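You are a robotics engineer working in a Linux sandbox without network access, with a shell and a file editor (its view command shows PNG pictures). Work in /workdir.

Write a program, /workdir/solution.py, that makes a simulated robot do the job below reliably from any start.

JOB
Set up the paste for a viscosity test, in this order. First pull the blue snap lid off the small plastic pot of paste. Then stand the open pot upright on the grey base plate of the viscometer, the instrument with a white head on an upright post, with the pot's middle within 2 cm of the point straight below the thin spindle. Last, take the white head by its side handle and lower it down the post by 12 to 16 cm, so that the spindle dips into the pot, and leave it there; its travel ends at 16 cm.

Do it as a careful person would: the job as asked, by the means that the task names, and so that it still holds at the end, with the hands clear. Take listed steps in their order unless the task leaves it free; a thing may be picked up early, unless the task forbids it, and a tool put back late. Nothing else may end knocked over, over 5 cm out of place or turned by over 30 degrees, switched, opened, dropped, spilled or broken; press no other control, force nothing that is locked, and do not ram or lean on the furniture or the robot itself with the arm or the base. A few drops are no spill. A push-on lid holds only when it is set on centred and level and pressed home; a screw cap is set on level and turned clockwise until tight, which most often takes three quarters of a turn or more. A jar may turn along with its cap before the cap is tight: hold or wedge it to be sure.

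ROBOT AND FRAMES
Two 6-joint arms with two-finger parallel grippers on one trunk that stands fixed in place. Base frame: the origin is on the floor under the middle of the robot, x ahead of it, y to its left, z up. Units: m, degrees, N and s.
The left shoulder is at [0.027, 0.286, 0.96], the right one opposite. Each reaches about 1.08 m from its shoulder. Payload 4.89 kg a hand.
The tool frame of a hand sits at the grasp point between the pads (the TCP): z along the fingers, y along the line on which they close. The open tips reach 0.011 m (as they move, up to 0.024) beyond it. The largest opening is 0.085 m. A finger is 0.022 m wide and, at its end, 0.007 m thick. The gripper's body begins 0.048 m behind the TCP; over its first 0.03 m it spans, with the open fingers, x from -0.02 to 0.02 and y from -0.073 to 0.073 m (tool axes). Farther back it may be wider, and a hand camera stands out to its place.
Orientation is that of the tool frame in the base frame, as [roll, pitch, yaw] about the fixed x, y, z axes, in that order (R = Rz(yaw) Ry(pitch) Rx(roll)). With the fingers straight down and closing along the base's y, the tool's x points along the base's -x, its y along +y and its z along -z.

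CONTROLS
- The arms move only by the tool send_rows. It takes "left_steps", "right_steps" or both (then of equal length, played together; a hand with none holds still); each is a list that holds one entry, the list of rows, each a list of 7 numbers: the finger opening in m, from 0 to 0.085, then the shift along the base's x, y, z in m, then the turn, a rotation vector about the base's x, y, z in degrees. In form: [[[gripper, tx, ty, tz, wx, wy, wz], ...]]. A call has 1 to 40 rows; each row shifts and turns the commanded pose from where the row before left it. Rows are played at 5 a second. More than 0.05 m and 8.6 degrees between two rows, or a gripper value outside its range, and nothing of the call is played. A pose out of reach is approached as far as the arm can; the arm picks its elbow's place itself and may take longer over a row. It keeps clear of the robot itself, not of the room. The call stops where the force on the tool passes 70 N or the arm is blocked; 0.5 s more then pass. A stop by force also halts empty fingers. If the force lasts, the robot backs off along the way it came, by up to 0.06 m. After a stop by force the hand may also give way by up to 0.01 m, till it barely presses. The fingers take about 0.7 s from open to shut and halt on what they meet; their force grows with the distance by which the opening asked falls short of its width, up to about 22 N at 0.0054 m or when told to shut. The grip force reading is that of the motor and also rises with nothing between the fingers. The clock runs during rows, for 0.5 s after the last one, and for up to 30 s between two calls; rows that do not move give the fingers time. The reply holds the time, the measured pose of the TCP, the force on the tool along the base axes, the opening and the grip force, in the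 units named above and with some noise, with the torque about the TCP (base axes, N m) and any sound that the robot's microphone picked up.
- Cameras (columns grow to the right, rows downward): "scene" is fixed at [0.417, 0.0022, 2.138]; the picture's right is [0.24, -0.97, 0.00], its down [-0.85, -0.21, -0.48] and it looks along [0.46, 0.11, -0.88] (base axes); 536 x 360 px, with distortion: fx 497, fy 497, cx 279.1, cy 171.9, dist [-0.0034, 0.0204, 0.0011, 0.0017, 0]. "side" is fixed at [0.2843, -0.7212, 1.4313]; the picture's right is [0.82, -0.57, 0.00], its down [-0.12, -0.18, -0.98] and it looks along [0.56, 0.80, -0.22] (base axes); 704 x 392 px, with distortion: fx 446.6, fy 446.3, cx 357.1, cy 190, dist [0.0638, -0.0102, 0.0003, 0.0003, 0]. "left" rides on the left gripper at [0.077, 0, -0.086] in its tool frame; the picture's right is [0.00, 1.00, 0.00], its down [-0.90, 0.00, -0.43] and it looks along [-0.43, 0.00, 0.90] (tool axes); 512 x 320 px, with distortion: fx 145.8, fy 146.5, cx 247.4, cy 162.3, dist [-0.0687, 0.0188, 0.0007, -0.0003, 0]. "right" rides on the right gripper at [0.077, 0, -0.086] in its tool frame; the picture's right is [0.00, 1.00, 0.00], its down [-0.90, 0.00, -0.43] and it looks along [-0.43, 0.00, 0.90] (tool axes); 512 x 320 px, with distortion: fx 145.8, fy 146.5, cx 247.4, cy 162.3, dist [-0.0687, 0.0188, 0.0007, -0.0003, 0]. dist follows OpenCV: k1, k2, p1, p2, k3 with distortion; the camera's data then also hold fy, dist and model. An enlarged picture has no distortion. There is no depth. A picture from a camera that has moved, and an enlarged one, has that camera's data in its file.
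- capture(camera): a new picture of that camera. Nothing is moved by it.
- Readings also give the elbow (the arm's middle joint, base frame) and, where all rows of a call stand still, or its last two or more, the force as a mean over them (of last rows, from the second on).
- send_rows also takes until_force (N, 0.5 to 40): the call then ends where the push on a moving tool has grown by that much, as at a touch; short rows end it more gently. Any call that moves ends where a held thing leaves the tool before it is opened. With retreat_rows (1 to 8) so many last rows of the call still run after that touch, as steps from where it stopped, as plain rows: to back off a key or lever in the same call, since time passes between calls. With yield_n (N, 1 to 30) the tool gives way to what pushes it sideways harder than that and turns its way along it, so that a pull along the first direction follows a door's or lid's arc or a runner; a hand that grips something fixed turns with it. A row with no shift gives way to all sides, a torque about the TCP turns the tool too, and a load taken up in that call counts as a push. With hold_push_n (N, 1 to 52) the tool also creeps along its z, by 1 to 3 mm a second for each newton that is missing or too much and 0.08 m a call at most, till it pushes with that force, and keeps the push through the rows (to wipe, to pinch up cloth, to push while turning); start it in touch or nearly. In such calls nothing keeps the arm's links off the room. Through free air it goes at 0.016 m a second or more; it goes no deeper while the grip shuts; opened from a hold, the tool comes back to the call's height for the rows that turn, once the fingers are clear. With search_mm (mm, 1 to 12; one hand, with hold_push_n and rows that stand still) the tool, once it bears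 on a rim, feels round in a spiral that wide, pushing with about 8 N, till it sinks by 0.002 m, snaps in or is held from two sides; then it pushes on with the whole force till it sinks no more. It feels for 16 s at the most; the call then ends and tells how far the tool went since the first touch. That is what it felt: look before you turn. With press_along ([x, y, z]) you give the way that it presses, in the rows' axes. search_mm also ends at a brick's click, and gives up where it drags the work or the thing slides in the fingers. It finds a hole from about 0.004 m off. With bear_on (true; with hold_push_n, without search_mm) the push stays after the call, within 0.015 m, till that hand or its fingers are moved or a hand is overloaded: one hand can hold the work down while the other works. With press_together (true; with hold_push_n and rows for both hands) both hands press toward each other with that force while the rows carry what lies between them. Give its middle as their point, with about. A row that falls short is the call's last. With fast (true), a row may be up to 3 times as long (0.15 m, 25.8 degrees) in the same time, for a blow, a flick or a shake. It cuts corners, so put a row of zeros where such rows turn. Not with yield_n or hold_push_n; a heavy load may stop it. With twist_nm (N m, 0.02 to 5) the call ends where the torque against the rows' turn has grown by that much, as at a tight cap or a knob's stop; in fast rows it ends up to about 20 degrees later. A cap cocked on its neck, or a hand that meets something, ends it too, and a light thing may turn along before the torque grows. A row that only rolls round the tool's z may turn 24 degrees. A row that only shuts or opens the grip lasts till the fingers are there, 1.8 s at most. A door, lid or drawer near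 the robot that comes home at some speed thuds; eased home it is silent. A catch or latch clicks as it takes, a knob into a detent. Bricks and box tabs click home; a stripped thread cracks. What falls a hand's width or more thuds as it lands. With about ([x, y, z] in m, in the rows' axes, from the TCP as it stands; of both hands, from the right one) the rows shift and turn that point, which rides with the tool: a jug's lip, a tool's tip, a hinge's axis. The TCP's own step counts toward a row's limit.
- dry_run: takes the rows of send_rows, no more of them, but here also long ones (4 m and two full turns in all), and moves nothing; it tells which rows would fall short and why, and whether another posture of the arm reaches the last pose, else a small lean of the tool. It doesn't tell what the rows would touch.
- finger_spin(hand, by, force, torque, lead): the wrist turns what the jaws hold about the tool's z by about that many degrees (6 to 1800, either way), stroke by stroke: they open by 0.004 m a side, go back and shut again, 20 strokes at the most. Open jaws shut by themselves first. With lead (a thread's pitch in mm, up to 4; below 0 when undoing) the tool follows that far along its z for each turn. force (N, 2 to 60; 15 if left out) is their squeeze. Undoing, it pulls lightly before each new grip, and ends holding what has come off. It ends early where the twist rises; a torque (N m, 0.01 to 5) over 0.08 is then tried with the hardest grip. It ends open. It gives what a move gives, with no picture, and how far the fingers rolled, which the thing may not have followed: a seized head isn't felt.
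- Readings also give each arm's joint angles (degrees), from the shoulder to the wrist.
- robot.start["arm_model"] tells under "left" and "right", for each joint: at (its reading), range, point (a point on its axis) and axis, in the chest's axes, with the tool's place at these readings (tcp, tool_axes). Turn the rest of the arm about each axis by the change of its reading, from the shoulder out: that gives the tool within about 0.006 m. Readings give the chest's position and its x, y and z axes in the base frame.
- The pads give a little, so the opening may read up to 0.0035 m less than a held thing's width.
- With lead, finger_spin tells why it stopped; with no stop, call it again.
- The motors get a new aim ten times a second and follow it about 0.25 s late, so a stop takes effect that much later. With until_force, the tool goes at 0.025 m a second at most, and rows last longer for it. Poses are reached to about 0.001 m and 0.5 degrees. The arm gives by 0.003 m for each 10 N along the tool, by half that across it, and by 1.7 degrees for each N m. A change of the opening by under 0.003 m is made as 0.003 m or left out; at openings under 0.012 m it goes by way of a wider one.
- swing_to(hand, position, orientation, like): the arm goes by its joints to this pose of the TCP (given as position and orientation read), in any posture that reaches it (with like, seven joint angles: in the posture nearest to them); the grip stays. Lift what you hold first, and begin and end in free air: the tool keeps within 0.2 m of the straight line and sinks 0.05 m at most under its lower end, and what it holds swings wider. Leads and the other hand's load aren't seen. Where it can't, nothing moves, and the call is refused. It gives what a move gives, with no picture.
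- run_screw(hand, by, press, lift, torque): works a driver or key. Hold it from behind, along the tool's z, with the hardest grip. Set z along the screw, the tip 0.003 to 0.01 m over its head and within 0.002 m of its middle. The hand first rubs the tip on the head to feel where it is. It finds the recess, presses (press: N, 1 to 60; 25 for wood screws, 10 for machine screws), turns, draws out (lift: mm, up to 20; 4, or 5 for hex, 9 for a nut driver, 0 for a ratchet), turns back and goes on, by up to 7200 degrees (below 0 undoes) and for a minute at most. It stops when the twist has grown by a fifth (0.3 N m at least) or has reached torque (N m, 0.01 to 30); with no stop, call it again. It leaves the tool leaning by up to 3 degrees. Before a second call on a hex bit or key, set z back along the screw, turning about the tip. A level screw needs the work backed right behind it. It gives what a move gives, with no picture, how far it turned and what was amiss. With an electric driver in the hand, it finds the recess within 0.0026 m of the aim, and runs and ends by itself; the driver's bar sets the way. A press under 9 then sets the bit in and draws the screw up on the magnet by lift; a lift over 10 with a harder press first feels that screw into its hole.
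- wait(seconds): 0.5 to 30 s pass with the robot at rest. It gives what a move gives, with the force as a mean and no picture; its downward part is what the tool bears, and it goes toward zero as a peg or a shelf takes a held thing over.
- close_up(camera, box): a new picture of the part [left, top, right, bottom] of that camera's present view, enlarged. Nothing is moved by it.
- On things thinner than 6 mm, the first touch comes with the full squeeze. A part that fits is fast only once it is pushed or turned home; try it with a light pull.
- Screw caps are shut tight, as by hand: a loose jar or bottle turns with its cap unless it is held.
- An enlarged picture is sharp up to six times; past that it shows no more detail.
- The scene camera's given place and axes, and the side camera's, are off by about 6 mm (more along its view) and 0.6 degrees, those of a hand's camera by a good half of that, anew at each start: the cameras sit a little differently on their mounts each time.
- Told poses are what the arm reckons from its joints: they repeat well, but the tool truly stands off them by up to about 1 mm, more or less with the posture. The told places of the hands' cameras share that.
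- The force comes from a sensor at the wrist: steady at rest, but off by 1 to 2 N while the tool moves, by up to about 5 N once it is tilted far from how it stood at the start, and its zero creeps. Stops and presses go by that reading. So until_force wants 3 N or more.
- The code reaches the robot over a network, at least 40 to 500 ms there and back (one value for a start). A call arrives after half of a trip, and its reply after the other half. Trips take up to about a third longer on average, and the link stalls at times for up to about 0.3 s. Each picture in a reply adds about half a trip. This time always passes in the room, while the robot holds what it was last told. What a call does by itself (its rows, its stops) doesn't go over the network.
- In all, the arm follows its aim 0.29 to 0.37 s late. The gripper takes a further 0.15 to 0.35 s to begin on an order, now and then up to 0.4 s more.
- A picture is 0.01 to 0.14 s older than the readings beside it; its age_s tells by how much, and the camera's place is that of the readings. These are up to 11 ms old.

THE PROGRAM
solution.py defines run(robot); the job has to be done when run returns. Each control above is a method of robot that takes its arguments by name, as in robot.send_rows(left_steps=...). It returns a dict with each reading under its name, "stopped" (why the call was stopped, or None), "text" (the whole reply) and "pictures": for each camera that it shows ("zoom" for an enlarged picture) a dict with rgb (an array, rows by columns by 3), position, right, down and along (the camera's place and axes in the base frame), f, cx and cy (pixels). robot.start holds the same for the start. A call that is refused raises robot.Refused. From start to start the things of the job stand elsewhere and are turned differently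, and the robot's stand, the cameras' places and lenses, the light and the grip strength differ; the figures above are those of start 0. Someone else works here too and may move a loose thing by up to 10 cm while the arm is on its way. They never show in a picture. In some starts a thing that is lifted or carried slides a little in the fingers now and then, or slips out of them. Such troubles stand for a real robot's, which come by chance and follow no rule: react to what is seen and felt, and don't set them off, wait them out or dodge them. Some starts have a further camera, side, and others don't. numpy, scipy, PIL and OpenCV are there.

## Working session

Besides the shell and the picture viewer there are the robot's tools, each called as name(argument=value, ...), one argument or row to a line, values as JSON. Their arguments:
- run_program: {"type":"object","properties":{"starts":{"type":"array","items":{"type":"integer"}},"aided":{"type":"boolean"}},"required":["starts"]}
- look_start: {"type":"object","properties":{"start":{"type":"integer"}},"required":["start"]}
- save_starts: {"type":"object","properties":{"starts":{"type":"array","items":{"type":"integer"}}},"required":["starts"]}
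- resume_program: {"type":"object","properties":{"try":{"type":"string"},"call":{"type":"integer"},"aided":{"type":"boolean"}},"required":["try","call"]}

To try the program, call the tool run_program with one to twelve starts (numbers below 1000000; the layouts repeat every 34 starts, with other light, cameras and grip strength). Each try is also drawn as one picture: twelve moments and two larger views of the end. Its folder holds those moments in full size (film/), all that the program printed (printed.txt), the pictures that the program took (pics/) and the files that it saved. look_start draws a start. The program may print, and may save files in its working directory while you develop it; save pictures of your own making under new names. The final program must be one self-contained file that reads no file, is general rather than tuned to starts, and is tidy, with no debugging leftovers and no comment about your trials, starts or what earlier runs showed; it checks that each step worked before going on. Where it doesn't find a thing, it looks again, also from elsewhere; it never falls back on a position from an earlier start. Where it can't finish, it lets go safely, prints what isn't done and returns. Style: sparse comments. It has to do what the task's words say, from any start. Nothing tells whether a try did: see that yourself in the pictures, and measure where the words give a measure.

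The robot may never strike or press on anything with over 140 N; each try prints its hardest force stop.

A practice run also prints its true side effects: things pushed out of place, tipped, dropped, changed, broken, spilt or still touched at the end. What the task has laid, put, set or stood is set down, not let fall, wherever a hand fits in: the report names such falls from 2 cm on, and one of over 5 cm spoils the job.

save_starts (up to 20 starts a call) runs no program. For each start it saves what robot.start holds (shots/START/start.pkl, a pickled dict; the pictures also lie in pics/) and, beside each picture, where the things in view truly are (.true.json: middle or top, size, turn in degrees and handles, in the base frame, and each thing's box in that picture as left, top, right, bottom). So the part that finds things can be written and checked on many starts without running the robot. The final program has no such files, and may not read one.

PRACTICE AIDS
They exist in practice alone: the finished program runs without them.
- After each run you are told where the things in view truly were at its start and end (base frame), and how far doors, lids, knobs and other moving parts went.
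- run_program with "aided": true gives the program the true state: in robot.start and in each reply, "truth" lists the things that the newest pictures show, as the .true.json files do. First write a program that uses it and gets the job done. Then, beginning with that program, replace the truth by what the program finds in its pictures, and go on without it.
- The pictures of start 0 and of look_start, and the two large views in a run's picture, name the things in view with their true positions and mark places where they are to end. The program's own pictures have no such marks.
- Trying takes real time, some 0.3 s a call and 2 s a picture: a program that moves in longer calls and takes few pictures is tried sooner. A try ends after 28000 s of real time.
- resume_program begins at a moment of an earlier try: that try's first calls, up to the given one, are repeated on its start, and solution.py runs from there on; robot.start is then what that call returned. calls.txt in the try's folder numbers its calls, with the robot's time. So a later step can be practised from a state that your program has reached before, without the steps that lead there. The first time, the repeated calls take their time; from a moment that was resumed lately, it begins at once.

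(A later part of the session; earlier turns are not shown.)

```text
   cap open_left [0.95, -0.1, 0.889] 0 [0.741, 0.2, 0.835] 0
   zoom open_zoom [0.95, -0.1, 0.889] 0 [0.741, 0.2, 0.835] 0
100.6 out right p [0.7482, -0.1728, 0.9795] o [-179.6, -77.7, 19.5] F [-1.7, 1.1, -0.3] M [-0.1, -0.03, -0.27] gap 0.0851 0.1 q [4.0, 24.1, 0.0, 100.0, 21.3, -74.4, -3.4]   
103.1  right p [0.5496, -0.3498, 1.1504] o [179.9, -77.8, 19.9] F [-1.9, 1.4, -0.4] M [-0.11, -0.04, -0.3] gap 0.0851 0.1 q [-32.2, -16.5, 0.0, 117.0, -8.8, -39.7, -15.1]   
106.7 swing right p [0.4499, -0.4502, 1.2501] o [179.8, 0.0, 179.9] F [0.5, 0.3, 0.5] M [-0.04, 0.07, 0.0] gap 0.0851 0.1 q [-24.6, -14.4, 0.0, 86.4, 72.0, 89.8, -24.5]   
110.2 pre right p [0.8425, -0.3166, 1.309] o [-178.5, 81.7, -138.6] F [-1.9, 1.4, 0.6] M [-0.19, 0.11, -0.39] gap 0.0405 0.1 q [-17.7, 25.0, 0.0, 79.4, 179.3, 33.4, -13.0]   
   cap handle_pre [0.95, -0.1, 0.889] 0 [0.741, 0.2, 0.835] 0
112.4 pre right p [0.9558, -0.2219, 1.2877] o [177.9, 82.2, -142.3] F [-2.2, 0.7, 0.1] M [-0.15, 0.04, -0.35] gap 0.0405 0.1 q [-7.3, 43.3, 0.0, 53.6, 175.5, 43.4, -8.0]   
115.3 in right p [0.9938, -0.1898, 1.2814] o [-177.6, 82.0, -137.8] F [-3.0, 1.1, 0.3] M [-0.16, 0.05, -0.44] gap 0.0405 0.1 q [-4.4, 51.1, 0.0, 40.4, 170.4, 46.4, -8.0]   
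117.7 grip right p [0.9934, -0.1893, 1.2816] o [-177.1, 82.0, -137.1] F [-4.9, 2.3, 0.1] M [-0.4, 0.22, -0.34] gap 0.0136 31.3 q [-4.4, 51.1, 0.0, 40.4, 170.4, 46.2, -8.1]   
   zoom buttons_up [0.95, -0.1, 0.889] 0 [0.741, 0.2, 0.835] 0
122.8 lower right p [0.9935, -0.1892, 1.1341] o [-176.4, 82.3, -136.5] F [-4.0, 3.4, 4.5] M [0.17, -0.2, -0.42] gap 0.0136 32.0 q [-4.4, 56.1, 0.0, 53.1, 188.5, 46.2, -7.9]   
125.6 grip right p [0.9935, -0.1892, 1.1337] o [-176.6, 82.3, -136.7] F [-2.2, 1.4, 0.5] M [-0.19, 0.08, -0.4] gap 0.0405 0.1 q [-4.4, 56.1, 0.0, 53.2, 188.5, 46.2, -7.9]   
127.7 out right p [0.9026, -0.2661, 1.1476] o [-180.0, 82.1, -140.1] F [-2.5, 1.1, 0.2] M [-0.13, 0.07, -0.41] gap 0.0405 0.1 q [-11.7, 41.7, 0.0, 78.0, 197.1, 39.0, -9.8]   
   zoom buttons_down [0.95, -0.1, 0.889] 0 [0.741, 0.2, 0.835] 0
   zoom end_zoom [0.95, -0.1, 0.889] 0 [0.741, 0.2, 0.835] 0

start 29: the program ran to its end; ended at 111 s after 75 calls; force stops 0; side effects: none; picture: runs/005_start29/film.png
truly, at the start (base frame, m): mixing cup middle [0.803, 0.163, 0.873], turned 165.0 degrees; viscometer base top [0.95, -0.15, 0.846], turned -90.0 degrees; viscometer head middle [0.969, -0.151, 1.282], slid to 0.0 (shut 0.0, open 0.16)
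truly, at the end (base frame, m): mixing cup middle [0.95, -0.149, 0.889], turned 129.0 degrees; viscometer base top [0.95, -0.15, 0.846], turned -90.0 degrees; viscometer head middle [0.969, -0.151, 1.135], slid to 0.1472 (shut 0.0, open 0.16); viscometer start button middle [0.868, -0.172, 1.124], slid to -0.0 (shut 0.0, open 0.003); viscometer power button middle [0.868, -0.128, 1.124], slid to -0.0 (shut 0.0, open 0.003); viscometer spindle middle [0.95, -0.15, 0.91], turned to 0.0 degrees (shut 0.0, open 360.0); viscometer speed dial middle [1.08, -0.21, 0.857], turned to 0.0 degrees (shut 0.0, open 160.0); lid middle [0.741, 0.149, 0.835], turned 153.0 degrees; viscometer cord middle [1.148, -0.387, 0.838]
truly, parts that move: viscometer head slides from 0 (shut) to 160 (open) mm: 0 at the start, 0 to 147.2 on the way, 147.2 at the end; viscometer start button slides from 0 (shut) to 3 (open) mm: -0 at the start, -0 to -0 on the way, -0 at the end; viscometer power button slides from 0 (shut) to 3 (open) mm: -0 at the start, -0 to -0 on the way, -0 at the end; viscometer spindle turns from 0 (shut) to 360 (open) degrees: 0 at the start, 0 to 0 on the way, 0 at the end; third electrical bench drawer slides from 0 (shut) to 360 (open) mm: 0 at the start, 0 to 0 on the way, 0 at the end; withstand tester voltage dial turns from 0 (shut) to 230 (open) degrees: 0 at the start, 0 to 0 on the way, 0 at the end; viscometer speed dial turns from 0 (shut) to 160 (open) degrees: 0 at the start, 0 to 0 on the way, 0 at the end; fourth electrical bench drawer slides from 0 (shut) to 360 (open) mm: 0 at the start, 0 to 0 on the way, 0 at the end
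 -0.63] gap 0.0853 0.1 q [4.7, 55.2, 0.0, 60.7, 13.6, -75.1, -3.3]   
83.2 out right p [0.858, -0.1834, 0.9051] o [179.4, -78.2, 20.6] F [-4.9, 3.3, -0.9] M [-0.11, -0.21, -0.69] gap 0.0853 0.0 q [2.2, 41.5, 0.0, 83.7, 22.8, -72.6, -3.9]   
   cap open_out [0.95, -0.149, 0.889] 0 [0.741, 0.149, 0.835] 0
   zoom open_zoom [0.95, -0.149, 0.889] 0 [0.741, 0.149, 0.835] 0
   cap open_left [0.95, -0.149, 0.889] 0 [0.741, 0.149, 0.835] 0
   zoom open_zoom [0.95, -0.149, 0.889] 0 [0.741, 0.149, 0.835] 0
85.6 out right p [0.748, -0.224, 0.9802] o [179.4, -78.2, 20.6] F [-4.7, 3.3, -1.3] M [-0.1, -0.25, -0.66] gap 0.0853 0.0 q [-2.3, 22.4, 0.0, 102.8, 22.4, -68.2, -4.9]   
87.9  right p [0.5507, -0.3489, 1.1499] o [-179.0, -77.9, 18.8] F [-5.0, 3.3, -1.5] M [-0.08, -0.3, -0.67] gap 0.0853 0.1 q [-31.9, -16.4, 0.0, 117.1, -8.4, -39.9, -14.6]   
91.4 swing right p [0.4498, -0.45, 1.2502] o [180.0, 0.2, 180.0] F [-0.4, 0.0, 0.1] M [0.0, -0.05, 0.0] gap 0.0853 0.1 q [-24.5, -14.5, 0.0, 86.7, 72.3, 89.9, -24.5]   
94.5 pre right p [0.8424, -0.3666, 1.3085] o [179.5, 81.4, -140.7] F [-4.1, 3.4, -0.4] M [-0.11, -0.05, -0.77] gap 0.04 0.0 q [-22.2, 25.2, 0.0, 78.9, 176.2, 29.1, -15.6]   
   cap handle_pre [0.95, -0.149, 0.889] 0 [0.741, 0.149, 0.835] 0
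96.3 pre right p [0.956, -0.2715, 1.2878] o [179.5, 82.2, -140.3] F [-5.0, 2.7, -0.6] M [-0.07, -0.1, -0.77] gap 0.04 0.1 q [-11.4, 42.9, 0.0, 54.1, 174.7, 39.2, -9.6]   
99.1 in right p [0.9938, -0.2404, 1.282] o [179.5, 82.4, -140.3] F [-4.8, 3.0, -1.1] M [-0.04, -0.14, -0.81] gap 0.04 0.1 q [-8.4, 50.4, 0.0, 41.9, 170.9, 41.9, -8.4]   
101.0 grip right p [0.9938, -0.2401, 1.2819] o [-176.3, 82.0, -136.1] F [-5.4, 4.5, -1.0] M [-0.39, -0.12, -0.8] gap 0.0135 40.6 q [-8.4, 50.1, 0.0, 42.0, 170.1, 42.1, -9.5]   
   zoom buttons_up [0.95, -0.149, 0.889] 0 [0.741, 0.149, 0.835] 0
105.7 lower right p [0.9938, -0.2403, 1.135] o [-176.9, 82.4, -136.7] F [-5.6, 4.7, 3.7] M [-0.53, 0.06, -0.71] gap 0.0135 41.1 q [-8.4, 55.5, 0.0, 54.3, 188.2, 42.0, -9.0]   
108.3 grip right p [0.9938, -0.2403, 1.1346] o [-176.6, 82.3, -136.4] F [-4.2, 3.2, -0.4] M [-0.1, -0.04, -0.75] gap 0.04 0.1 q [-8.4, 55.4, 0.0, 54.3, 188.2, 42.0, -9.1]   
110.3 out right p [0.9026, -0.3169, 1.1485] o [-176.5, 82.3, -136.4] F [-4.3, 2.9, -1.0] M [-0.04, -0.1, -0.75] gap 0.04 0.0 q [-16.1, 41.8, 0.0, 77.8, 196.0, 34.5, -11.7]   
   zoom buttons_down [0.95, -0.149, 0.889] 0 [0.741, 0.149, 0.835] 0
   zoom end_zoom [0.95, -0.149, 0.889] 0 [0.741, 0.149, 0.835] 0
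```

```bash
cd /workdir && ls -la . dev runs && cat solution.py
```

```text
.:
total 40
drwxr-xr-x  7 agent agent 4096 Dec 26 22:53 .
drwxr-xr-x 22 root  root  4096 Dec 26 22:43 ..
drwxr-xr-x  2 agent agent 4096 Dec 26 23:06 dev
drwxr-xr-x  2 agent agent 4096 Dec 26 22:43 pics
drwxr-xr-x 16 agent agent 4096 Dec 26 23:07 runs
drwxr-xr-x 42 agent agent 4096 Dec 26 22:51 shots
-rw-r--r--  1 agent agent 9116 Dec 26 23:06 solution.py
drwxr-xr-x  3 agent agent 4096 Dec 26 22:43 start0

dev:
total 20608
drwxr-xr-x 2 agent agent    4096 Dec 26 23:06 .
drwxr-xr-x 7 agent agent    4096 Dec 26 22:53 ..
-rw-r--r-- 1 agent agent    1054 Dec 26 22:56 geo.py
-rw-r--r-- 1 agent agent    2489 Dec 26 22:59 kin.py
-rw-r--r-- 1 agent agent    1459 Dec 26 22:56 m0.py
-rw-r--r-- 1 agent agent 3878200 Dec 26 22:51 m1.png
-rw-r--r-- 1 agent agent 4056527 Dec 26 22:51 m2.png
-rw-r--r-- 1 agent agent 3800141 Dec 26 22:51 m3.png
-rw-r--r-- 1 agent agent     651 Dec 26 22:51 mont.py
-rw-r--r-- 1 agent agent    7174 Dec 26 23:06 proto1.py
-rw-r--r-- 1 agent agent    9116 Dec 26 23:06 proto2.py
-rw-r--r-- 1 agent agent     932 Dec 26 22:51 summ.py
-rw-r--r-- 1 agent agent 3689382 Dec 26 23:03 t.png
-rw-r--r-- 1 agent agent 3931545 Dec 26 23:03 t2.png
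-rw-r--r-- 1 agent agent 1684616 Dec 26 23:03 t3.png
-rw-r--r-- 1 agent agent     492 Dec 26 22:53 tile.py

runs:
total 64
drwxr-xr-x 16 agent agent 4096 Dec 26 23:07 .
drwxr-xr-x  7 agent agent 4096 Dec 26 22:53 ..
drwxr-xr-x  4 agent agent 4096 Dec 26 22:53 003_start0
drwxr-xr-x  4 agent agent 4096 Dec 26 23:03 004_start0
drwxr-xr-x  4 agent agent 4096 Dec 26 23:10 005_start1
drwxr-xr-x  4 agent agent 4096 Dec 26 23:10 005_start10
drwxr-xr-x  4 agent agent 4096 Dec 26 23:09 005_start2
drwxr-xr-x  4 agent agent 4096 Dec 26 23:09 005_start20
drwxr-xr-x  4 agent agent 4096 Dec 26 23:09 005_start21
drwxr-xr-x  4 agent agent 4096 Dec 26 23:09 005_start25
drwxr-xr-x  4 agent agent 4096 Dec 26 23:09 005_start26
drwxr-xr-x  4 agent agent 4096 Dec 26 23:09 005_start28
drwxr-xr-x  4 agent agent 4096 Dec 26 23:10 005_start29
drwxr-xr-x  4 agent agent 4096 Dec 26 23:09 005_start3
drwxr-xr-x  4 agent agent 4096 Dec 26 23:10 005_start6
drwxr-xr-x  4 agent agent 4096 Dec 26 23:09 005_start9
import numpy as np, pickle
from scipy.spatial.transform import Rotation as Rot
np.set_printoptions(precision=4,suppress=True,linewidth=160)
UP=np.array([0,0,1.])
def ik(hand,p,R,flip=False):
    s=1 if hand=='left' else -1
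    B=np.array([0.06,0.42*s,0.96]); z=R[:,2]
    c=p-0.242*z; d=c-B
    h=np.arctan2(d[1],d[0])+s*np.arcsin(0.134/np.hypot(d[0],d[1]))
    e=np.array([np.cos(h),np.sin(h),0]); n=np.array([-e[1],e[0],0])
    j6=np.arccos(-s*z@n)*(-1 if flip else 1)
    o=np.cross(z,n)/np.sin(j6)
    w=c-0.1*o; r=(w-B)@e; u=w[2]-B[2]; L=np.hypot(r,u)
    k=(L*L-0.425**2-0.392**2)/(2*.425*.392)
    j4=np.arccos(np.clip(k,-1,1))
    j2=np.arctan2(r,u)-np.arctan2(.392*np.sin(j4),.425+.392*np.cos(j4))
    a=np.arctan2(o@e,o[2]); j5=(np.degrees(j2+j4-a)+90+70)%360-70
    j7=-s*np.arctan2(R[:,1]@o,-R[:,0]@o)
    q=np.degrees([-s*h,j2,0,j4,0,j6,j7]); q[4]=j5
    return q,L
def frame(yaw,dip,cam_up=False):
    y,d=np.radians([yaw,dip]); z=np.array([np.cos(y)*np.cos(d),np.sin(y)*np.cos(d),-np.sin(d)])
    x=np.array([np.cos(y)*np.sin(d),np.sin(y)*np.sin(d),np.cos(d)])*(1 if cam_up else -1)
    return np.column_stack([x,np.cross(z,x),z])
class Bot:
    def __init__(s,robot):
        s.r=robot; s.st=dict(robot.start); s.gap={'left':0.085,'right':0.085}; s.T={}; s.D=[]; s.upd(robot.start)
    def upd(s,r):
        s.st.update({k:v for k,v in r.items() if k.startswith(('left_','right_','time'))})
        for t in r.get('truth',[]): s.T[t['name']]=t
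        return r
    def pose(s,h): return np.array(s.st[h+'_position']),Rot.from_euler('xyz',s.st[h+'_orientation'],degrees=True).as_matrix()
    def log(s,h,tag,r):
        extra=[l for l in r['text'].split('\n') if not l.startswith(('left_','right_','time','chest','left joints','right joints'))]
        print(f"{s.st['time_s']} {tag} {h} p",s.st[h+'_position'],'o',s.st[h+'_orientation'],'F',s.st[h+'_force'],'M',s.st[h+'_wrist_torque'],'gap',s.st[h+'_finger_gap'],s.st[h+'_gripper_force'],'q',s.st[h+'_joint angles'],'STOP' if r['stopped'] else '',(r['stopped'] or '')[:200],extra or '')
    def move(s,h,p=None,R=None,gap=None,v=0.04,tag='',still=0,**kw):
        p0,R0=s.pose(h)
        if gap is not None: s.gap[h]=gap
        d=np.zeros(3) if p is None else np.array(p)-p0
        w=np.zeros(3) if R is None else Rot.from_matrix(R@R0.T).as_rotvec(degrees=True)
        n=int(max(1,np.ceil(np.linalg.norm(d)/v),np.ceil(np.linalg.norm(w)/8)))
        rows=[[s.gap[h],*map(float,d/n),*map(float,w/n)]]*n+[[s.gap[h],0,0,0,0,0,0]]*still
        for i in range(0,len(rows),40):
            r=s.upd(s.r.send_rows(**{h+'_steps':[rows[i:i+40]]},**kw)); s.log(h,tag,r)
            if r['stopped']: break
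        return r
    def grip(s,h,g): return s.move(h,gap=g,still=3,tag='grip')
    def swing(s,h,p,R,flip):
        q,L=ik(h,np.array(p),R,flip)
        r=s.upd(s.r.swing_to(hand=h,position=list(map(float,p)),orientation=Rot.from_matrix(R).as_euler('xyz',degrees=True).tolist(),like=q.tolist())); s.log(h,'swing',r)
    def keep(s,tag,c,p,r):
        s.D.append(dict(tag=tag,cam=c,pic=p,truth={t['name']:t for t in r.get('truth',[])},T=dict(s.T),st=dict(s.st)))
        pickle.dump(s.D,open('data.pkl','wb'))
    def cap(s,c,tag=''):
        r=s.upd(s.r.capture(camera=c)); p=r['pictures'][c]; s.keep(tag,c,p,r)
        t=s.T['mixing cup']; print('   cap',tag,t['centre'],t['tilt'],s.T.get('lid',{}).get('centre'),s.T.get('lid',{}).get('tilt'))
        return p
    def zoom(s,c,X,rad,tag=''):
        p,R=s.pose(c); o=p+R@[0.077,0,-0.086]; d=R.T@(np.array(X)-o)
        z=d@[-0.43,0,0.903]; x=d[1]/z; y=d@[-0.903,0,-0.43]/z; k=1-0.0687*(x*x+y*y)+0.0188*(x*x+y*y)**2
        u=247.4+145.8*x*k; v=162.3+146.5*y*k; h=max(27,145.8*rad/z); w=1.6*h
        box=[int(max(0,u-w)),int(max(0,v-h)),int(min(512,u+w)),int(min(320,v+h))]
        r=s.upd(s.r.close_up(camera=c,box=box)); s.keep(tag,c,r['pictures']['zoom'],r)
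        t=s.T['mixing cup']; print('   zoom',tag,t['centre'],t['tilt'],s.T.get('lid',{}).get('centre'),s.T.get('lid',{}).get('tilt'))
def run(robot):
    b=Bot(robot); A=np.array
    for c,p in robot.start['pictures'].items(): b.keep('start',c,p,robot.start)
    S=A(b.T['viscometer base']['top']); H=A(b.T['viscometer head']['handles'][0]); BT=S+[-0.087,0,0.425]
    b.move('right',[0.48,-0.25,1.3],frame(15,30)); b.move('left',[0.48,0.2,1.3],frame(-15,30))
    for h in ('left','right'): b.cap(h,'survey')
    b.move('right',[0.68,S[1]-0.15,1.25],frame(35,38)); b.move('left',[0.68,S[1]+0.15,1.25],frame(-35,38))
    for h in ('left','right'): b.cap(h,'visc'); b.zoom(h,BT,0.05,'buttons'); b.zoom(h,S,0.16,'plate')
    b.move('right',[0.45,-0.45,1.25],frame(0,90))
    def plan(top):
        rad=np.degrees(np.arctan2(top[1]-0.42,top[0]-0.06)); want=rad+70*np.clip((top[1]-S[1]-0.3)/0.15,0,1)
        for yaw in np.linspace(want,rad,4):
            for dip in (60,52,45):
                R=frame(yaw,dip)
                if ik('left',top,R)[1]<0.805: return R,yaw,dip
        return R,yaw,dip
    for k in range(4):
        top=A(b.T['mixing cup']['centre'])+[0,0,0.0425]; R,yaw,dip=plan(top); print('plan',yaw,dip)
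        b.move('left',top-0.15*R[:,2],R,tag='hover'); b.cap('left','hover1'); 
        if np.linalg.norm(A(b.T['mixing cup']['centre'])[:2]-top[:2])>0.003: continue
        b.move('left',top-0.07*R[:,2],R,tag='hover'); b.zoom('left',top,0.06,'hover2')
        if np.linalg.norm(A(b.T['mixing cup']['centre'])[:2]-top[:2])>0.003: b.move('left',top-0.15*R[:,2]); continue
        b.move('left',top-[0,0,0.008],R,v=0.01,tag='down',until_force=5); b.cap('left','around')
        if np.linalg.norm(A(b.T['mixing cup']['centre'])[:2]-top[:2])>0.003: b.move('left',top-0.15*R[:,2]); continue
        break
    b.grip('left',0.065)
    p,_=b.pose('left')
    b.move('left',p+[0,0,0.01],v=0.005,tag='lift',still=2)
    W=A([0.72,S[1]+0.15,p[2]])
    if p[1]-S[1]<0.2 and p[0]>0.79: b.move('left',[0.78,p[1]+0.015*np.sign(p[1]-S[1]),p[2]+0.01],v=0.025,tag='carry')
    b.move('left',W+[0,0,0.01],frame(-25,dip),v=0.025,tag='carry'); b.cap('left','carried')
    b.move('left',W-[0,0,0.003],v=0.003,tag='set',until_force=4)
    b.grip('left',0.085)
    p,R=b.pose('left')
    b.move('left',p-0.10*R[:,2],tag='up'); b.cap('left','released')
    if np.linalg.norm(A(b.T['mixing cup']['centre'])[:2]-W[:2])>0.03 or b.T['mixing cup']['tilt']>5: print('LOST'); b.cap('scene','lost'); return
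    b.move('left',W+[0,0,0.13],frame(-135,90),tag='turn')
    b.swing('right',[0.55,-0.35,1.15],frame(20,12,True),True)
    P=A(b.T['mixing cup']['centre'])
    Rr=frame(45,12,True); G=P+[0,0,-0.005]
    b.move('right',G-0.14*Rr[:,2]+[0,0,0.03],Rr,tag='pre')
    b.move('right',G-0.08*Rr[:,2],Rr,tag='pre'); b.zoom('right',P+[0,0,0.03],0.065,'side_pre')
    if np.linalg.norm(A(b.T['mixing cup']['centre'])[:2]-P[:2])>0.003: print('MOVED'); return
    b.move('right',G,Rr,v=0.01,tag='in',until_force=5)
    b.grip('right',0.058); b.cap('right','held_lid')
    b.move('left',P+[0,0,0.0425+0.04],tag='hover'); b.zoom('left',P+[0,0,0.04],0.06,'top')
    b.move('left',P+[0,0,0.0425+0.002],v=0.005,tag='down',until_force=5)
    b.grip('left',0.065)
    p,_=b.pose('left'); b.move('left',p+[0,0,0.028],v=0.004,tag='pull'); print('   right',b.st['right_force'],b.st['right_position'],b.st['right_finger_gap'])
    p,_=b.pose('left')
    D=P+[0.02,0.15,0]
    b.move('left',[D[0],D[1],p[2]],tag='aside')
    b.move('left',[D[0],D[1],0.83+0.025],tag='lower')
    b.move('left',[D[0],D[1],0.83+0.005],v=0.004,tag='set',until_force=4)
    b.grip('left',0.085)
    b.move('left',[D[0],D[1],1.0],tag='up'); b.cap('left','lid_down')
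    b.move('left',[0.68,S[1]+0.25,1.2],frame(-45,45),tag='park'); b.cap('right','held_open')
    p,_=b.pose('right')
    b.move('right',p+[0,0,0.008],v=0.004,tag='lift',still=2)
    R2=frame(20,12,True)
    b.move('right',[0.79,S[1],p[2]+0.008],R2,v=0.02,tag='carry'); b.cap('right','held_open')
    b.move('right',[0.79,S[1],p[2]+0.024],R2,v=0.008,tag='lift')
    b.move('right',[S[0],S[1],p[2]+0.024],R2,v=0.02,tag='carry'); b.cap('right','held_open')
    b.move('right',[S[0],S[1],p[2]+0.008],R2,v=0.003,tag='set',until_force=4)
    b.grip('right',0.085)
    p,_=b.pose('right')
    b.move('right',p-0.10*R2[:,2],v=0.02,tag='out'); b.cap('right','open_out'); b.zoom('right',S+[0,0,0.05],0.075,'open_zoom'); b.cap('left','open_left'); b.zoom('left',S+[0,0,0.05],0.09,'open_zoom')
    b.move('right',p-0.22*R2[:,2]+[0,0,0.05],tag='out')
    b.move('right',[0.55,-0.35,1.15],frame(20,12,True))
    b.swing('right',[0.45,-0.45,1.25],frame(0,90),False)
    Rh=frame(40,8); G=H+[0,0,-0.01]-0.008*Rh[:,2]
    b.move('right',G-0.2*Rh[:,2],Rh,gap=0.04,tag='pre'); b.cap('right','handle_pre')
    b.move('right',G-0.05*Rh[:,2],Rh,tag='pre')
    b.move('right',G,Rh,v=0.01,tag='in',until_force=5)
    b.grip('right',0.0); b.zoom('left',BT,0.06,'buttons_up')
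    p,_=b.pose('right'); b.move('right',p-[0,0,0.15],v=0.008,tag='lower',still=0)
    b.grip('right',0.04)
    p,_=b.pose('right'); b.move('right',p-0.12*Rh[:,2],v=0.02,tag='out'); b.zoom('left',BT-[0,0,0.148],0.06,'buttons_down'); b.zoom('left',S+[0,0,0.05],0.09,'end_zoom')
```

```bash
cd /workdir && cat dev/geo.py dev/kin.py dev/tile.py; nproc; python3 -c "import cv2, scipy, numpy; print(cv2.__version__, scipy.__version__, numpy.__version__)"
```

```text
import pickle, numpy as np, cv2
def ray(p,u,v):
    fy=p.get('fy',p['f'])
    x=np.array([[[u,v]]],float)
    K=np.array([[p['f'],0,p['cx']],[0,fy,p['cy']],[0,0,1]])
    n=cv2.undistortPoints(x,K,np.array(p.get('dist',np.zeros(5)),float))[0,0]
    d=n[0]*np.array(p['right'])+n[1]*np.array(p['down'])+np.array(p['along'])
    return d/np.linalg.norm(d)
def onz(p,u,v,z):
    d=ray(p,u,v); o=np.array(p['position']); return o+d*(z-o[2])/d[2]
def onax(p,u,v,ax,z):
    d=ray(p,u,v); o=np.array(p['position']); return o+d*(z-o[ax])/d[ax]
def tri(obs):
    A=np.zeros((3,3));b=np.zeros(3)
    for p,u,v in obs:
        d=ray(p,u,v);M=np.eye(3)-np.outer(d,d);A+=M;b+=M@np.array(p['position'])
    return np.linalg.solve(A,b)
def proj(p,X):
    d=np.atleast_2d(X)-np.array(p['position'])
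    c=np.stack([d@np.array(p['right']),d@np.array(p['down']),d@np.array(p['along'])],1)
    K=np.array([[p['f'],0,p['cx']],[0,p.get('fy',p['f']),p['cy']],[0,0,1]])
    return cv2.projectPoints(c,np.zeros(3),np.zeros(3),K,np.array(p.get('dist',np.zeros(5)),float))[0][:,0]
import pickle, numpy as np
from scipy.spatial.transform import Rotation as Rot
np.set_printoptions(precision=3,suppress=True,linewidth=160)
S0=pickle.load(open('/workdir/shots/0/start.pkl','rb'))
M=S0['arm_model']
def fk(hand,q):
    m=M[hand]; R=np.eye(3); t=np.array([0,0,0.96])
    for i in range(7):
        ax=np.array(m['axis'][i]); 
        if np.linalg.norm(ax)<.5: continue
        Ri=Rot.from_rotvec(ax/np.linalg.norm(ax)*np.radians(q[i]-m['at'][i])).as_matrix(); p=np.array(m['point'][i])
        t=t+R@(p-Ri@p); R=R@Ri
    return R@np.array(m['tcp'])+t, R@np.array(m['tool_axes']).T
UP=np.array([0,0,1.])
def ik(hand,p,R,flip=False):
    s=1 if hand=='left' else -1
    B=np.array([0.06,0.42*s,0.96]); z=R[:,2]
    c=p-0.242*z; d=c-B
    h=np.arctan2(d[1],d[0])+s*np.arcsin(0.134/np.hypot(d[0],d[1]))
    e=np.array([np.cos(h),np.sin(h),0]); n=np.array([-e[1],e[0],0])
    j6=np.arccos(-s*z@n)*(-1 if flip else 1)
    o=np.cross(z,n)/np.sin(j6)
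    w=c-0.1*o; r=(w-B)@e; u=w[2]-B[2]; L=np.hypot(r,u)
    k=(L*L-0.425**2-0.392**2)/(2*.425*.392)
    j4=np.arccos(np.clip(k,-1,1))
    j2=np.arctan2(r,u)-np.arctan2(.392*np.sin(j4),.425+.392*np.cos(j4))
    a=np.arctan2(o@e,o[2]); j5=(np.degrees(j2+j4-a)+90+70)%360-70
    j7=-s*np.arctan2(R[:,1]@o,-R[:,0]@o)
    q=np.degrees([-s*h,j2,0,j4,0,j6,j7]); q[4]=j5
    el=B+0.425*(np.sin(j2)*e+np.cos(j2)*UP)
    return q,L,dict(c=c,w=w,fw=w+s*0.127*n,el=el,B=B,o=o)
def frame(yaw,dip,cam_up):
    """fingers toward yaw, dipped below level by dip degrees"""
    y,d=np.radians([yaw,dip]); z=np.array([np.cos(y)*np.cos(d),np.sin(y)*np.cos(d),-np.sin(d)])
    x=np.array([np.cos(y)*np.sin(d),np.sin(y)*np.sin(d),np.cos(d)])*(1 if cam_up else -1)
    return np.column_stack([x,np.cross(z,x),z])
if __name__=='__main__':
    for hand in('left','right'):
        for q in ([13,20,0,70,60,60,30],[30,40,0,60,10,-70,-40],[0,40,0,60,150,120,100]):
            p,R=fk(hand,q); print(q,ik(hand,p,R,q[5]<0)[:2])
    print('handle')
    for yv in (0,-0.15):
      for yaw in (30,45,60,75):
        for dip in (-15,0,15):
            for z in (1.27,):
                p=np.array([1.0,yv-0.085,z])
                print(yv,yaw,dip,'A',*ik('right',p,frame(yaw,dip,False))[:2],' B',ik('right',p,frame(yaw,dip,True),True)[1].round(3))
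    print('pot')
    for p in ([0.72,0.05,0.865],[0.72,-0.1,0.865],[0.95,0,0.881],[0.95,-0.15,0.881]):
        for yaw in (0,15,30,45,60):
            print(p,yaw,*ik('right',np.array(p),frame(yaw,12,True),True)[:2])
import sys, cv2, numpy as np
out=sys.argv[1]; cols=int(sys.argv[2]); fs=sys.argv[3:]
ims=[cv2.imread(f) for f in fs]
H=max(i.shape[0] for i in ims); W=max(i.shape[1] for i in ims)
o=[]
for f,i in zip(fs,ims):
    c=np.zeros((H,W,3),np.uint8); c[:i.shape[0],:i.shape[1]]=i
    cv2.putText(c,f.split('/')[-1][:-4],(4,14),0,0.5,(0,255,255),1); o.append(c)
while len(o)%cols: o.append(np.zeros((H,W,3),np.uint8))
cv2.imwrite(out,np.vstack([np.hstack(o[r:r+cols]) for r in range(0,len(o),cols)]))
2
4.12.0 1.16.1 2.3.5
```

```bash
cd /workdir && cut -c1-330 runs/005_start25/printed.txt | sed -n 20,90p
```

```text
   cap around [1.049, 0.288, 0.873] 0 [1.049, 0.288, 0.914] 0
22.8 grip left p [1.0492, 0.2885, 0.9074] o [179.8, 38.1, -147.0] F [-0.6, 0.3, 0.8] M [-0.03, -0.04, 0.01] gap 0.0771 43.6 q [5.2, 72.5, 0.0, 23.7, 127.7, 112.6, 31.8]   
24.6 lift left p [1.0493, 0.2883, 0.9175] o [179.8, 38.1, -147.0] F [0.3, -0.1, -1.3] M [0.05, -0.04, 0.02] gap 0.0771 43.7 q [5.2, 72.2, 0.0, 22.8, 126.5, 112.6, 31.8]   
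28.7 carry left p [0.7191, 0.0505, 0.9169] o [180.0, 37.9, 155.0] F [-0.6, 0.5, -0.3] M [-0.02, -0.01, -0.06] gap 0.0771 43.4 q [17.6, 32.7, 0.0, 100.9, 171.3, 85.4, -5.9]   
   cap carried [0.719, 0.05, 0.882] 0 [0.719, 0.05, 0.924] 0
30.8 set left p [0.7202, 0.0494, 0.9076] o [-180.0, 38.0, 155.0] F [0.1, 0.5, 1.4] M [0.01, -0.03, -0.06] gap 0.0771 44.4 q [17.7, 33.8, 0.0, 101.0, 172.6, 85.5, -5.8] STOP stopped in row 5 (left hand): the force on the tool changed by as much as was asked; the commanded pose now lies on the row's line, as far along as the tool 
32.7 grip left p [0.7203, 0.0494, 0.9077] o [-180.0, 38.0, 155.0] F [-0.4, 0.6, 0.9] M [-0.01, 0.01, -0.06] gap 0.0851 0.1 q [17.6, 33.8, 0.0, 101.0, 172.6, 85.5, -5.8]   
34.1 up left p [0.6643, 0.0759, 0.9862] o [-179.8, 37.8, 155.1] F [0.0, 0.2, 0.7] M [0.04, 0.03, -0.04] gap 0.0851 0.1 q [16.7, 19.8, 0.0, 108.5, 165.8, 84.8, -6.5]   
   cap released [0.72, 0.049, 0.873] 0 [0.72, 0.049, 0.914] 0
38.0 turn left p [0.7198, 0.0504, 1.0382] o [-179.9, 0.1, 45.0] F [0.2, -0.1, -0.5] M [0.02, 0.01, -0.02] gap 0.0851 0.1 q [19.0, 36.7, 0.0, 56.4, 92.9, 90.0, -115.9]   
41.4 swing right p [0.5497, -0.3498, 1.1503] o [-179.4, -78.1, 19.3] F [-1.9, -0.8, 0.1] M [0.05, 0.02, -0.01] gap 0.0851 0.1 q [-32.3, -16.6, 0.0, 117.3, -8.4, -39.3, -14.8]   
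44.1 pre right p [0.6227, -0.0481, 0.9267] o [-179.9, -77.8, 45.0] F [-1.1, -1.0, 0.6] M [-0.04, 0.06, -0.05] gap 0.0851 0.1 q [9.8, 23.7, 0.0, 110.8, 29.7, -55.7, -8.5]   
45.2 pre right p [0.6648, -0.0061, 0.885] o [179.6, -78.2, 45.6] F [-1.8, -1.2, 0.4] M [-0.02, 0.04, -0.11] gap 0.0851 0.1 q [13.8, 33.6, 0.0, 102.4, 32.2, -59.4, -7.2]   
   zoom side_pre [0.72, 0.049, 0.873] 0 [0.72, 0.049, 0.914] 0
49.4 in right p [0.72, 0.0489, 0.868] o [179.3, -78.2, 45.4] F [-1.8, -0.5, 0.8] M [-0.09, 0.08, -0.17] gap 0.0851 0.0 q [18.1, 42.7, 0.0, 88.3, 27.9, -64.0, -6.0]   
51.5 grip right p [0.7199, 0.0489, 0.868] o [179.9, -77.7, 44.8] F [-1.8, -0.6, 0.9] M [-0.1, 0.08, -0.17] gap 0.0664 42.7 q [18.2, 42.7, 0.0, 88.0, 27.0, -64.1, -6.1]   
   cap held_lid [0.72, 0.049, 0.873] 0 [0.72, 0.049, 0.914] 0
53.0 hover left p [0.7195, 0.0487, 0.9548] o [179.8, -0.1, 45.1] F [0.2, 0.1, 0.0] M [-0.01, 0.0, 0.0] gap 0.0851 0.0 q [19.2, 38.4, 0.0, 65.9, 104.5, 90.0, -115.7]   
   zoom top [0.72, 0.049, 0.873] 0 [0.72, 0.049, 0.914] 0
55.4 down left p [0.7208, 0.049, 0.9175] o [179.7, -0.2, 45.1] F [0.1, 0.1, 0.0] M [-0.02, -0.01, 0.0] gap 0.0851 0.1 q [19.1, 40.0, 0.0, 68.8, 109.2, 90.0, -115.7]   
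57.4 grip left p [0.7207, 0.0491, 0.9178] o [179.8, -0.2, 45.1] F [-0.1, 0.3, 0.4] M [0.0, 0.02, 0.01] gap 0.0768 43.6 q [19.1, 40.0, 0.0, 68.7, 109.0, 90.1, -115.7]   
59.7 pull left p [0.7205, 0.0495, 0.9454] o [179.7, -0.2, 45.1] F [0.0, 0.4, -0.8] M [-0.04, -0.04, -0.01] gap 0.0768 43.4 q [19.1, 38.8, 0.0, 66.7, 105.8, 90.0, -115.8]   ['heard: pop']
   right [-2.0, -0.5, 0.2] [0.7199, 0.0492, 0.8681] 0.0664
61.2 aside left p [0.7402, 0.1995, 0.9456] o [179.9, -0.2, 45.1] F [0.1, -0.1, -0.1] M [0.03, -0.01, -0.02] gap 0.0768 43.9 q [7.2, 33.0, 0.0, 76.2, 109.4, 90.1, -127.7]   
63.0 lower left p [0.7401, 0.1984, 0.8546] o [-180.0, -0.2, 45.1] F [0.3, 0.0, 0.1] M [-0.01, 0.03, 0.01] gap 0.0768 43.6 q [7.3, 38.3, 0.0, 82.0, 120.4, 90.1, -127.6]   
64.5 set left p [0.7401, 0.1985, 0.8447] o [179.9, -0.2, 45.1] F [0.4, 0.2, 0.7] M [-0.03, 0.05, 0.01] gap 0.0768 43.9 q [7.3, 39.0, 0.0, 82.4, 121.5, 90.1, -127.7] STOP stopped in row 5 (left hand): the force on the tool changed by as much as was asked; the commanded pose now lies on the row's line, as far along as the tool got
66.5 grip left p [0.74, 0.1985, 0.8447] o [179.9, -0.2, 45.1] F [0.3, 0.2, -0.3] M [-0.01, 0.05, 0.0] gap 0.0851 0.0 q [7.3, 39.0, 0.0, 82.4, 121.5, 90.1, -127.7]   
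68.0 up left p [0.7396, 0.1988, 0.9999] o [179.9, -0.2, 45.1] F [0.3, 0.2, -0.7] M [-0.04, 0.01, 0.0] gap 0.0851 0.0 q [7.3, 30.9, 0.0, 71.4, 102.4, 90.1, -127.6]   
   cap lid_down [0.72, 0.049, 0.873] 0 [0.74, 0.2, 0.835] 0
71.5 park left p [0.6801, 0.1501, 1.2002] o [180.0, 45.1, 135.0] F [-0.3, 1.2, 1.0] M [-0.02, 0.03, -0.12] gap 0.0851 0.0 q [1.7, 5.0, 0.0, 95.5, 136.7, 61.0, -33.6]   
   cap held_open [0.72, 0.049, 0.873] 0 [0.74, 0.2, 0.835] 0
73.3 lift right p [0.7198, 0.0491, 0.8764] o [179.4, -77.8, 45.3] F [-1.7, -0.5, -1.1] M [0.02, -0.02, -0.19] gap 0.0664 42.9 q [18.2, 42.0, 0.0, 87.9, 26.3, -64.1, -6.1]   
75.9 carry right p [0.7905, -0.1004, 0.8767] o [-179.8, -77.8, 19.9] F [-1.7, -0.9, 0.5] M [0.0, 0.12, 0.02] gap 0.0669 44.2 q [11.3, 40.0, 0.0, 91.6, 29.2, -81.4, -1.8]   
   cap held_open [0.792, -0.1, 0.873] 1 [0.74, 0.2, 0.835] 0
77.4 lift right p [0.7895, -0.0996, 0.8915] o [-179.4, -78.2, 19.5] F [-1.4, -0.2, -0.5] M [0.01, 0.06, -0.08] gap 0.0669 44.4 q [11.4, 38.7, 0.0, 91.5, 28.3, -81.5, -1.7]   
79.9 carry right p [0.9498, -0.1005, 0.8955] o [179.2, -78.3, 20.8] F [-3.7, -0.5, 5.4] M [-0.05, 0.17, -0.08] gap 0.0672 43.9 q [8.8, 56.7, 0.0, 56.0, 10.7, -79.1, -2.5]   
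   cap held_open [0.944, -0.102, 0.898] 36 [0.74, 0.2, 0.835] 0
81.2 set right p [0.9506, -0.1003, 0.8956] o [178.7, -77.8, 21.2] F [-2.4, 0.0, 1.2] M [-0.01, 0.07, -0.12] gap 0.0672 43.8 q [8.8, 56.8, 0.0, 55.5, 9.8, -79.1, -2.7] STOP stopped in row 3 (right hand): the force on the tool changed by as much as was asked; the commanded pose now lies on the row's line, as far along as the tool 
83.1 grip right p [0.9506, -0.1003, 0.8956] o [178.8, -77.8, 21.2] F [-2.6, -0.3, 0.8] M [-0.02, 0.09, -0.11] gap 0.0848 0.2 q [8.8, 56.8, 0.0, 55.5, 9.8, -79.1, -2.7]   
85.1 out right p [0.8583, -0.1339, 0.9164] o [178.8, -77.8, 21.2] F [-1.6, -0.4, 0.7] M [0.01, 0.11, -0.06] gap 0.0848 0.1 q [7.0, 42.4, 0.0, 79.8, 19.7, -77.4, -3.0]   
   cap open_out [0.916, -0.112, 0.889] 0 [0.74, 0.2, 0.835] 0
   zoom open_zoom [0.916, -0.112, 0.889] 0 [0.74, 0.2, 0.835] 0
   cap open_left [0.916, -0.112, 0.889] 0 [0.74, 0.2, 0.835] 0
   zoom open_zoom [0.916, -0.112, 0.889] 0 [0.74, 0.2, 0.835] 0
87.2 out right p [0.7479, -0.1737, 0.991] o [178.7, -77.8, 21.2] F [-2.2, -0.7, 0.8] M [-0.01, 0.1, -0.07] gap 0.0848 0.1 q [3.9, 23.2, 0.0, 99.4, 19.9, -74.4, -3.8]   
89.6  right p [0.551, -0.349, 1.1496] o [-179.2, -77.8, 19.1] F [-1.8, -0.4, -0.3] M [0.04, -0.02, -0.08] gap 0.0848 0.1 q [-32.0, -16.3, 0.0, 117.0, -8.6, -39.7, -14.9]   
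93.0 swing right p [0.4504, -0.4502, 1.2497] o [179.7, 0.0, -179.9] F [-0.6, 0.7, -0.3] M [-0.09, -0.06, 0.0] gap 0.0848 0.0 q [-24.6, -14.3, 0.0, 86.5, 72.1, 89.7, -24.7]   
97.0 pre right p [0.8416, -0.3171, 1.3096] o [179.0, 81.9, -141.5] F [-0.9, -0.4, 0.7] M [-0.05, 0.12, -0.09] gap 0.0397 0.0 q [-17.7, 24.9, 0.0, 79.7, 179.8, 33.6, -12.2]   
   cap handle_pre [0.916, -0.112, 0.889] 0 [0.74, 0.2, 0.835] 0
98.9 pre right p [0.9557, -0.2216, 1.2871] o [180.0, 82.2, -139.9] F [-2.0, -0.6, -0.5] M [0.05, -0.03, -0.17] gap 0.0397 0.0 q [-7.3, 43.4, 0.0, 53.5, 175.5, 43.1, -8.4]   
102.5 in right p [0.9948, -0.1903, 1.2816] o [179.7, 81.8, -140.2] F [-2.6, -1.2, 0.3] M [-0.01, 0.04, -0.16] gap 0.0397 0.0 q [-4.5, 51.3, 0.0, 39.9, 169.7, 45.9, -8.0]   
104.6 grip right p [0.994, -0.1898, 1.2813] o [-178.1, 81.8, -137.9] F [-4.2, 1.7, 0.1] M [0.07, -0.35, -0.19] gap 0.0136 43.3 q [-4.5, 51.2, 0.0, 40.0, 169.8, 46.0, -8.3]   
   zoom buttons_up [0.916, -0.112, 0.889] 0 [0.74, 0.2, 0.835] 0
109.0 lower right p [0.9932, -0.19, 1.1765] o [-175.0, 83.4, -134.8] F [-5.4, -0.2, 2.7] M [0.0, 0.07, -0.25] gap 0.0136 44.3 q [-4.6, 54.7, 0.0, 50.2, 185.7, 45.6, -7.0] STOP stopped in row 19 (right hand): the force on the tool passed its limit at 70 N (the readings are from after the stop); the commanded pose is now the measu
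111.4 grip right p [0.9932, -0.19, 1.1765] o [-175.8, 83.3, -135.4] F [-1.4, 0.4, 0.4] M [-0.04, 0.09, -0.2] gap 0.04 0.1 q [-4.6, 54.6, 0.0, 50.1, 185.4, 45.4, -7.1]   ['stops so far: 1, the hardest at 70 N']
113.3 out right p [0.9033, -0.2664, 1.1923] o [-176.5, 83.1, -135.7] F [-2.4, -0.7, 0.1] M [0.01, 0.03, -0.21] gap 0.04 0.0 q [-12.0, 39.7, 0.0, 74.9, 193.4, 37.8, -9.4]   ['stops so far: 1, the hardest at 70 N']
   zoom buttons_down [0.916, -0.112, 0.889] 0 [0.74, 0.2, 0.835] 0
   zoom end_zoom [0.916, -0.112, 0.889] 0 [0.74, 0.2, 0.835] 0
```

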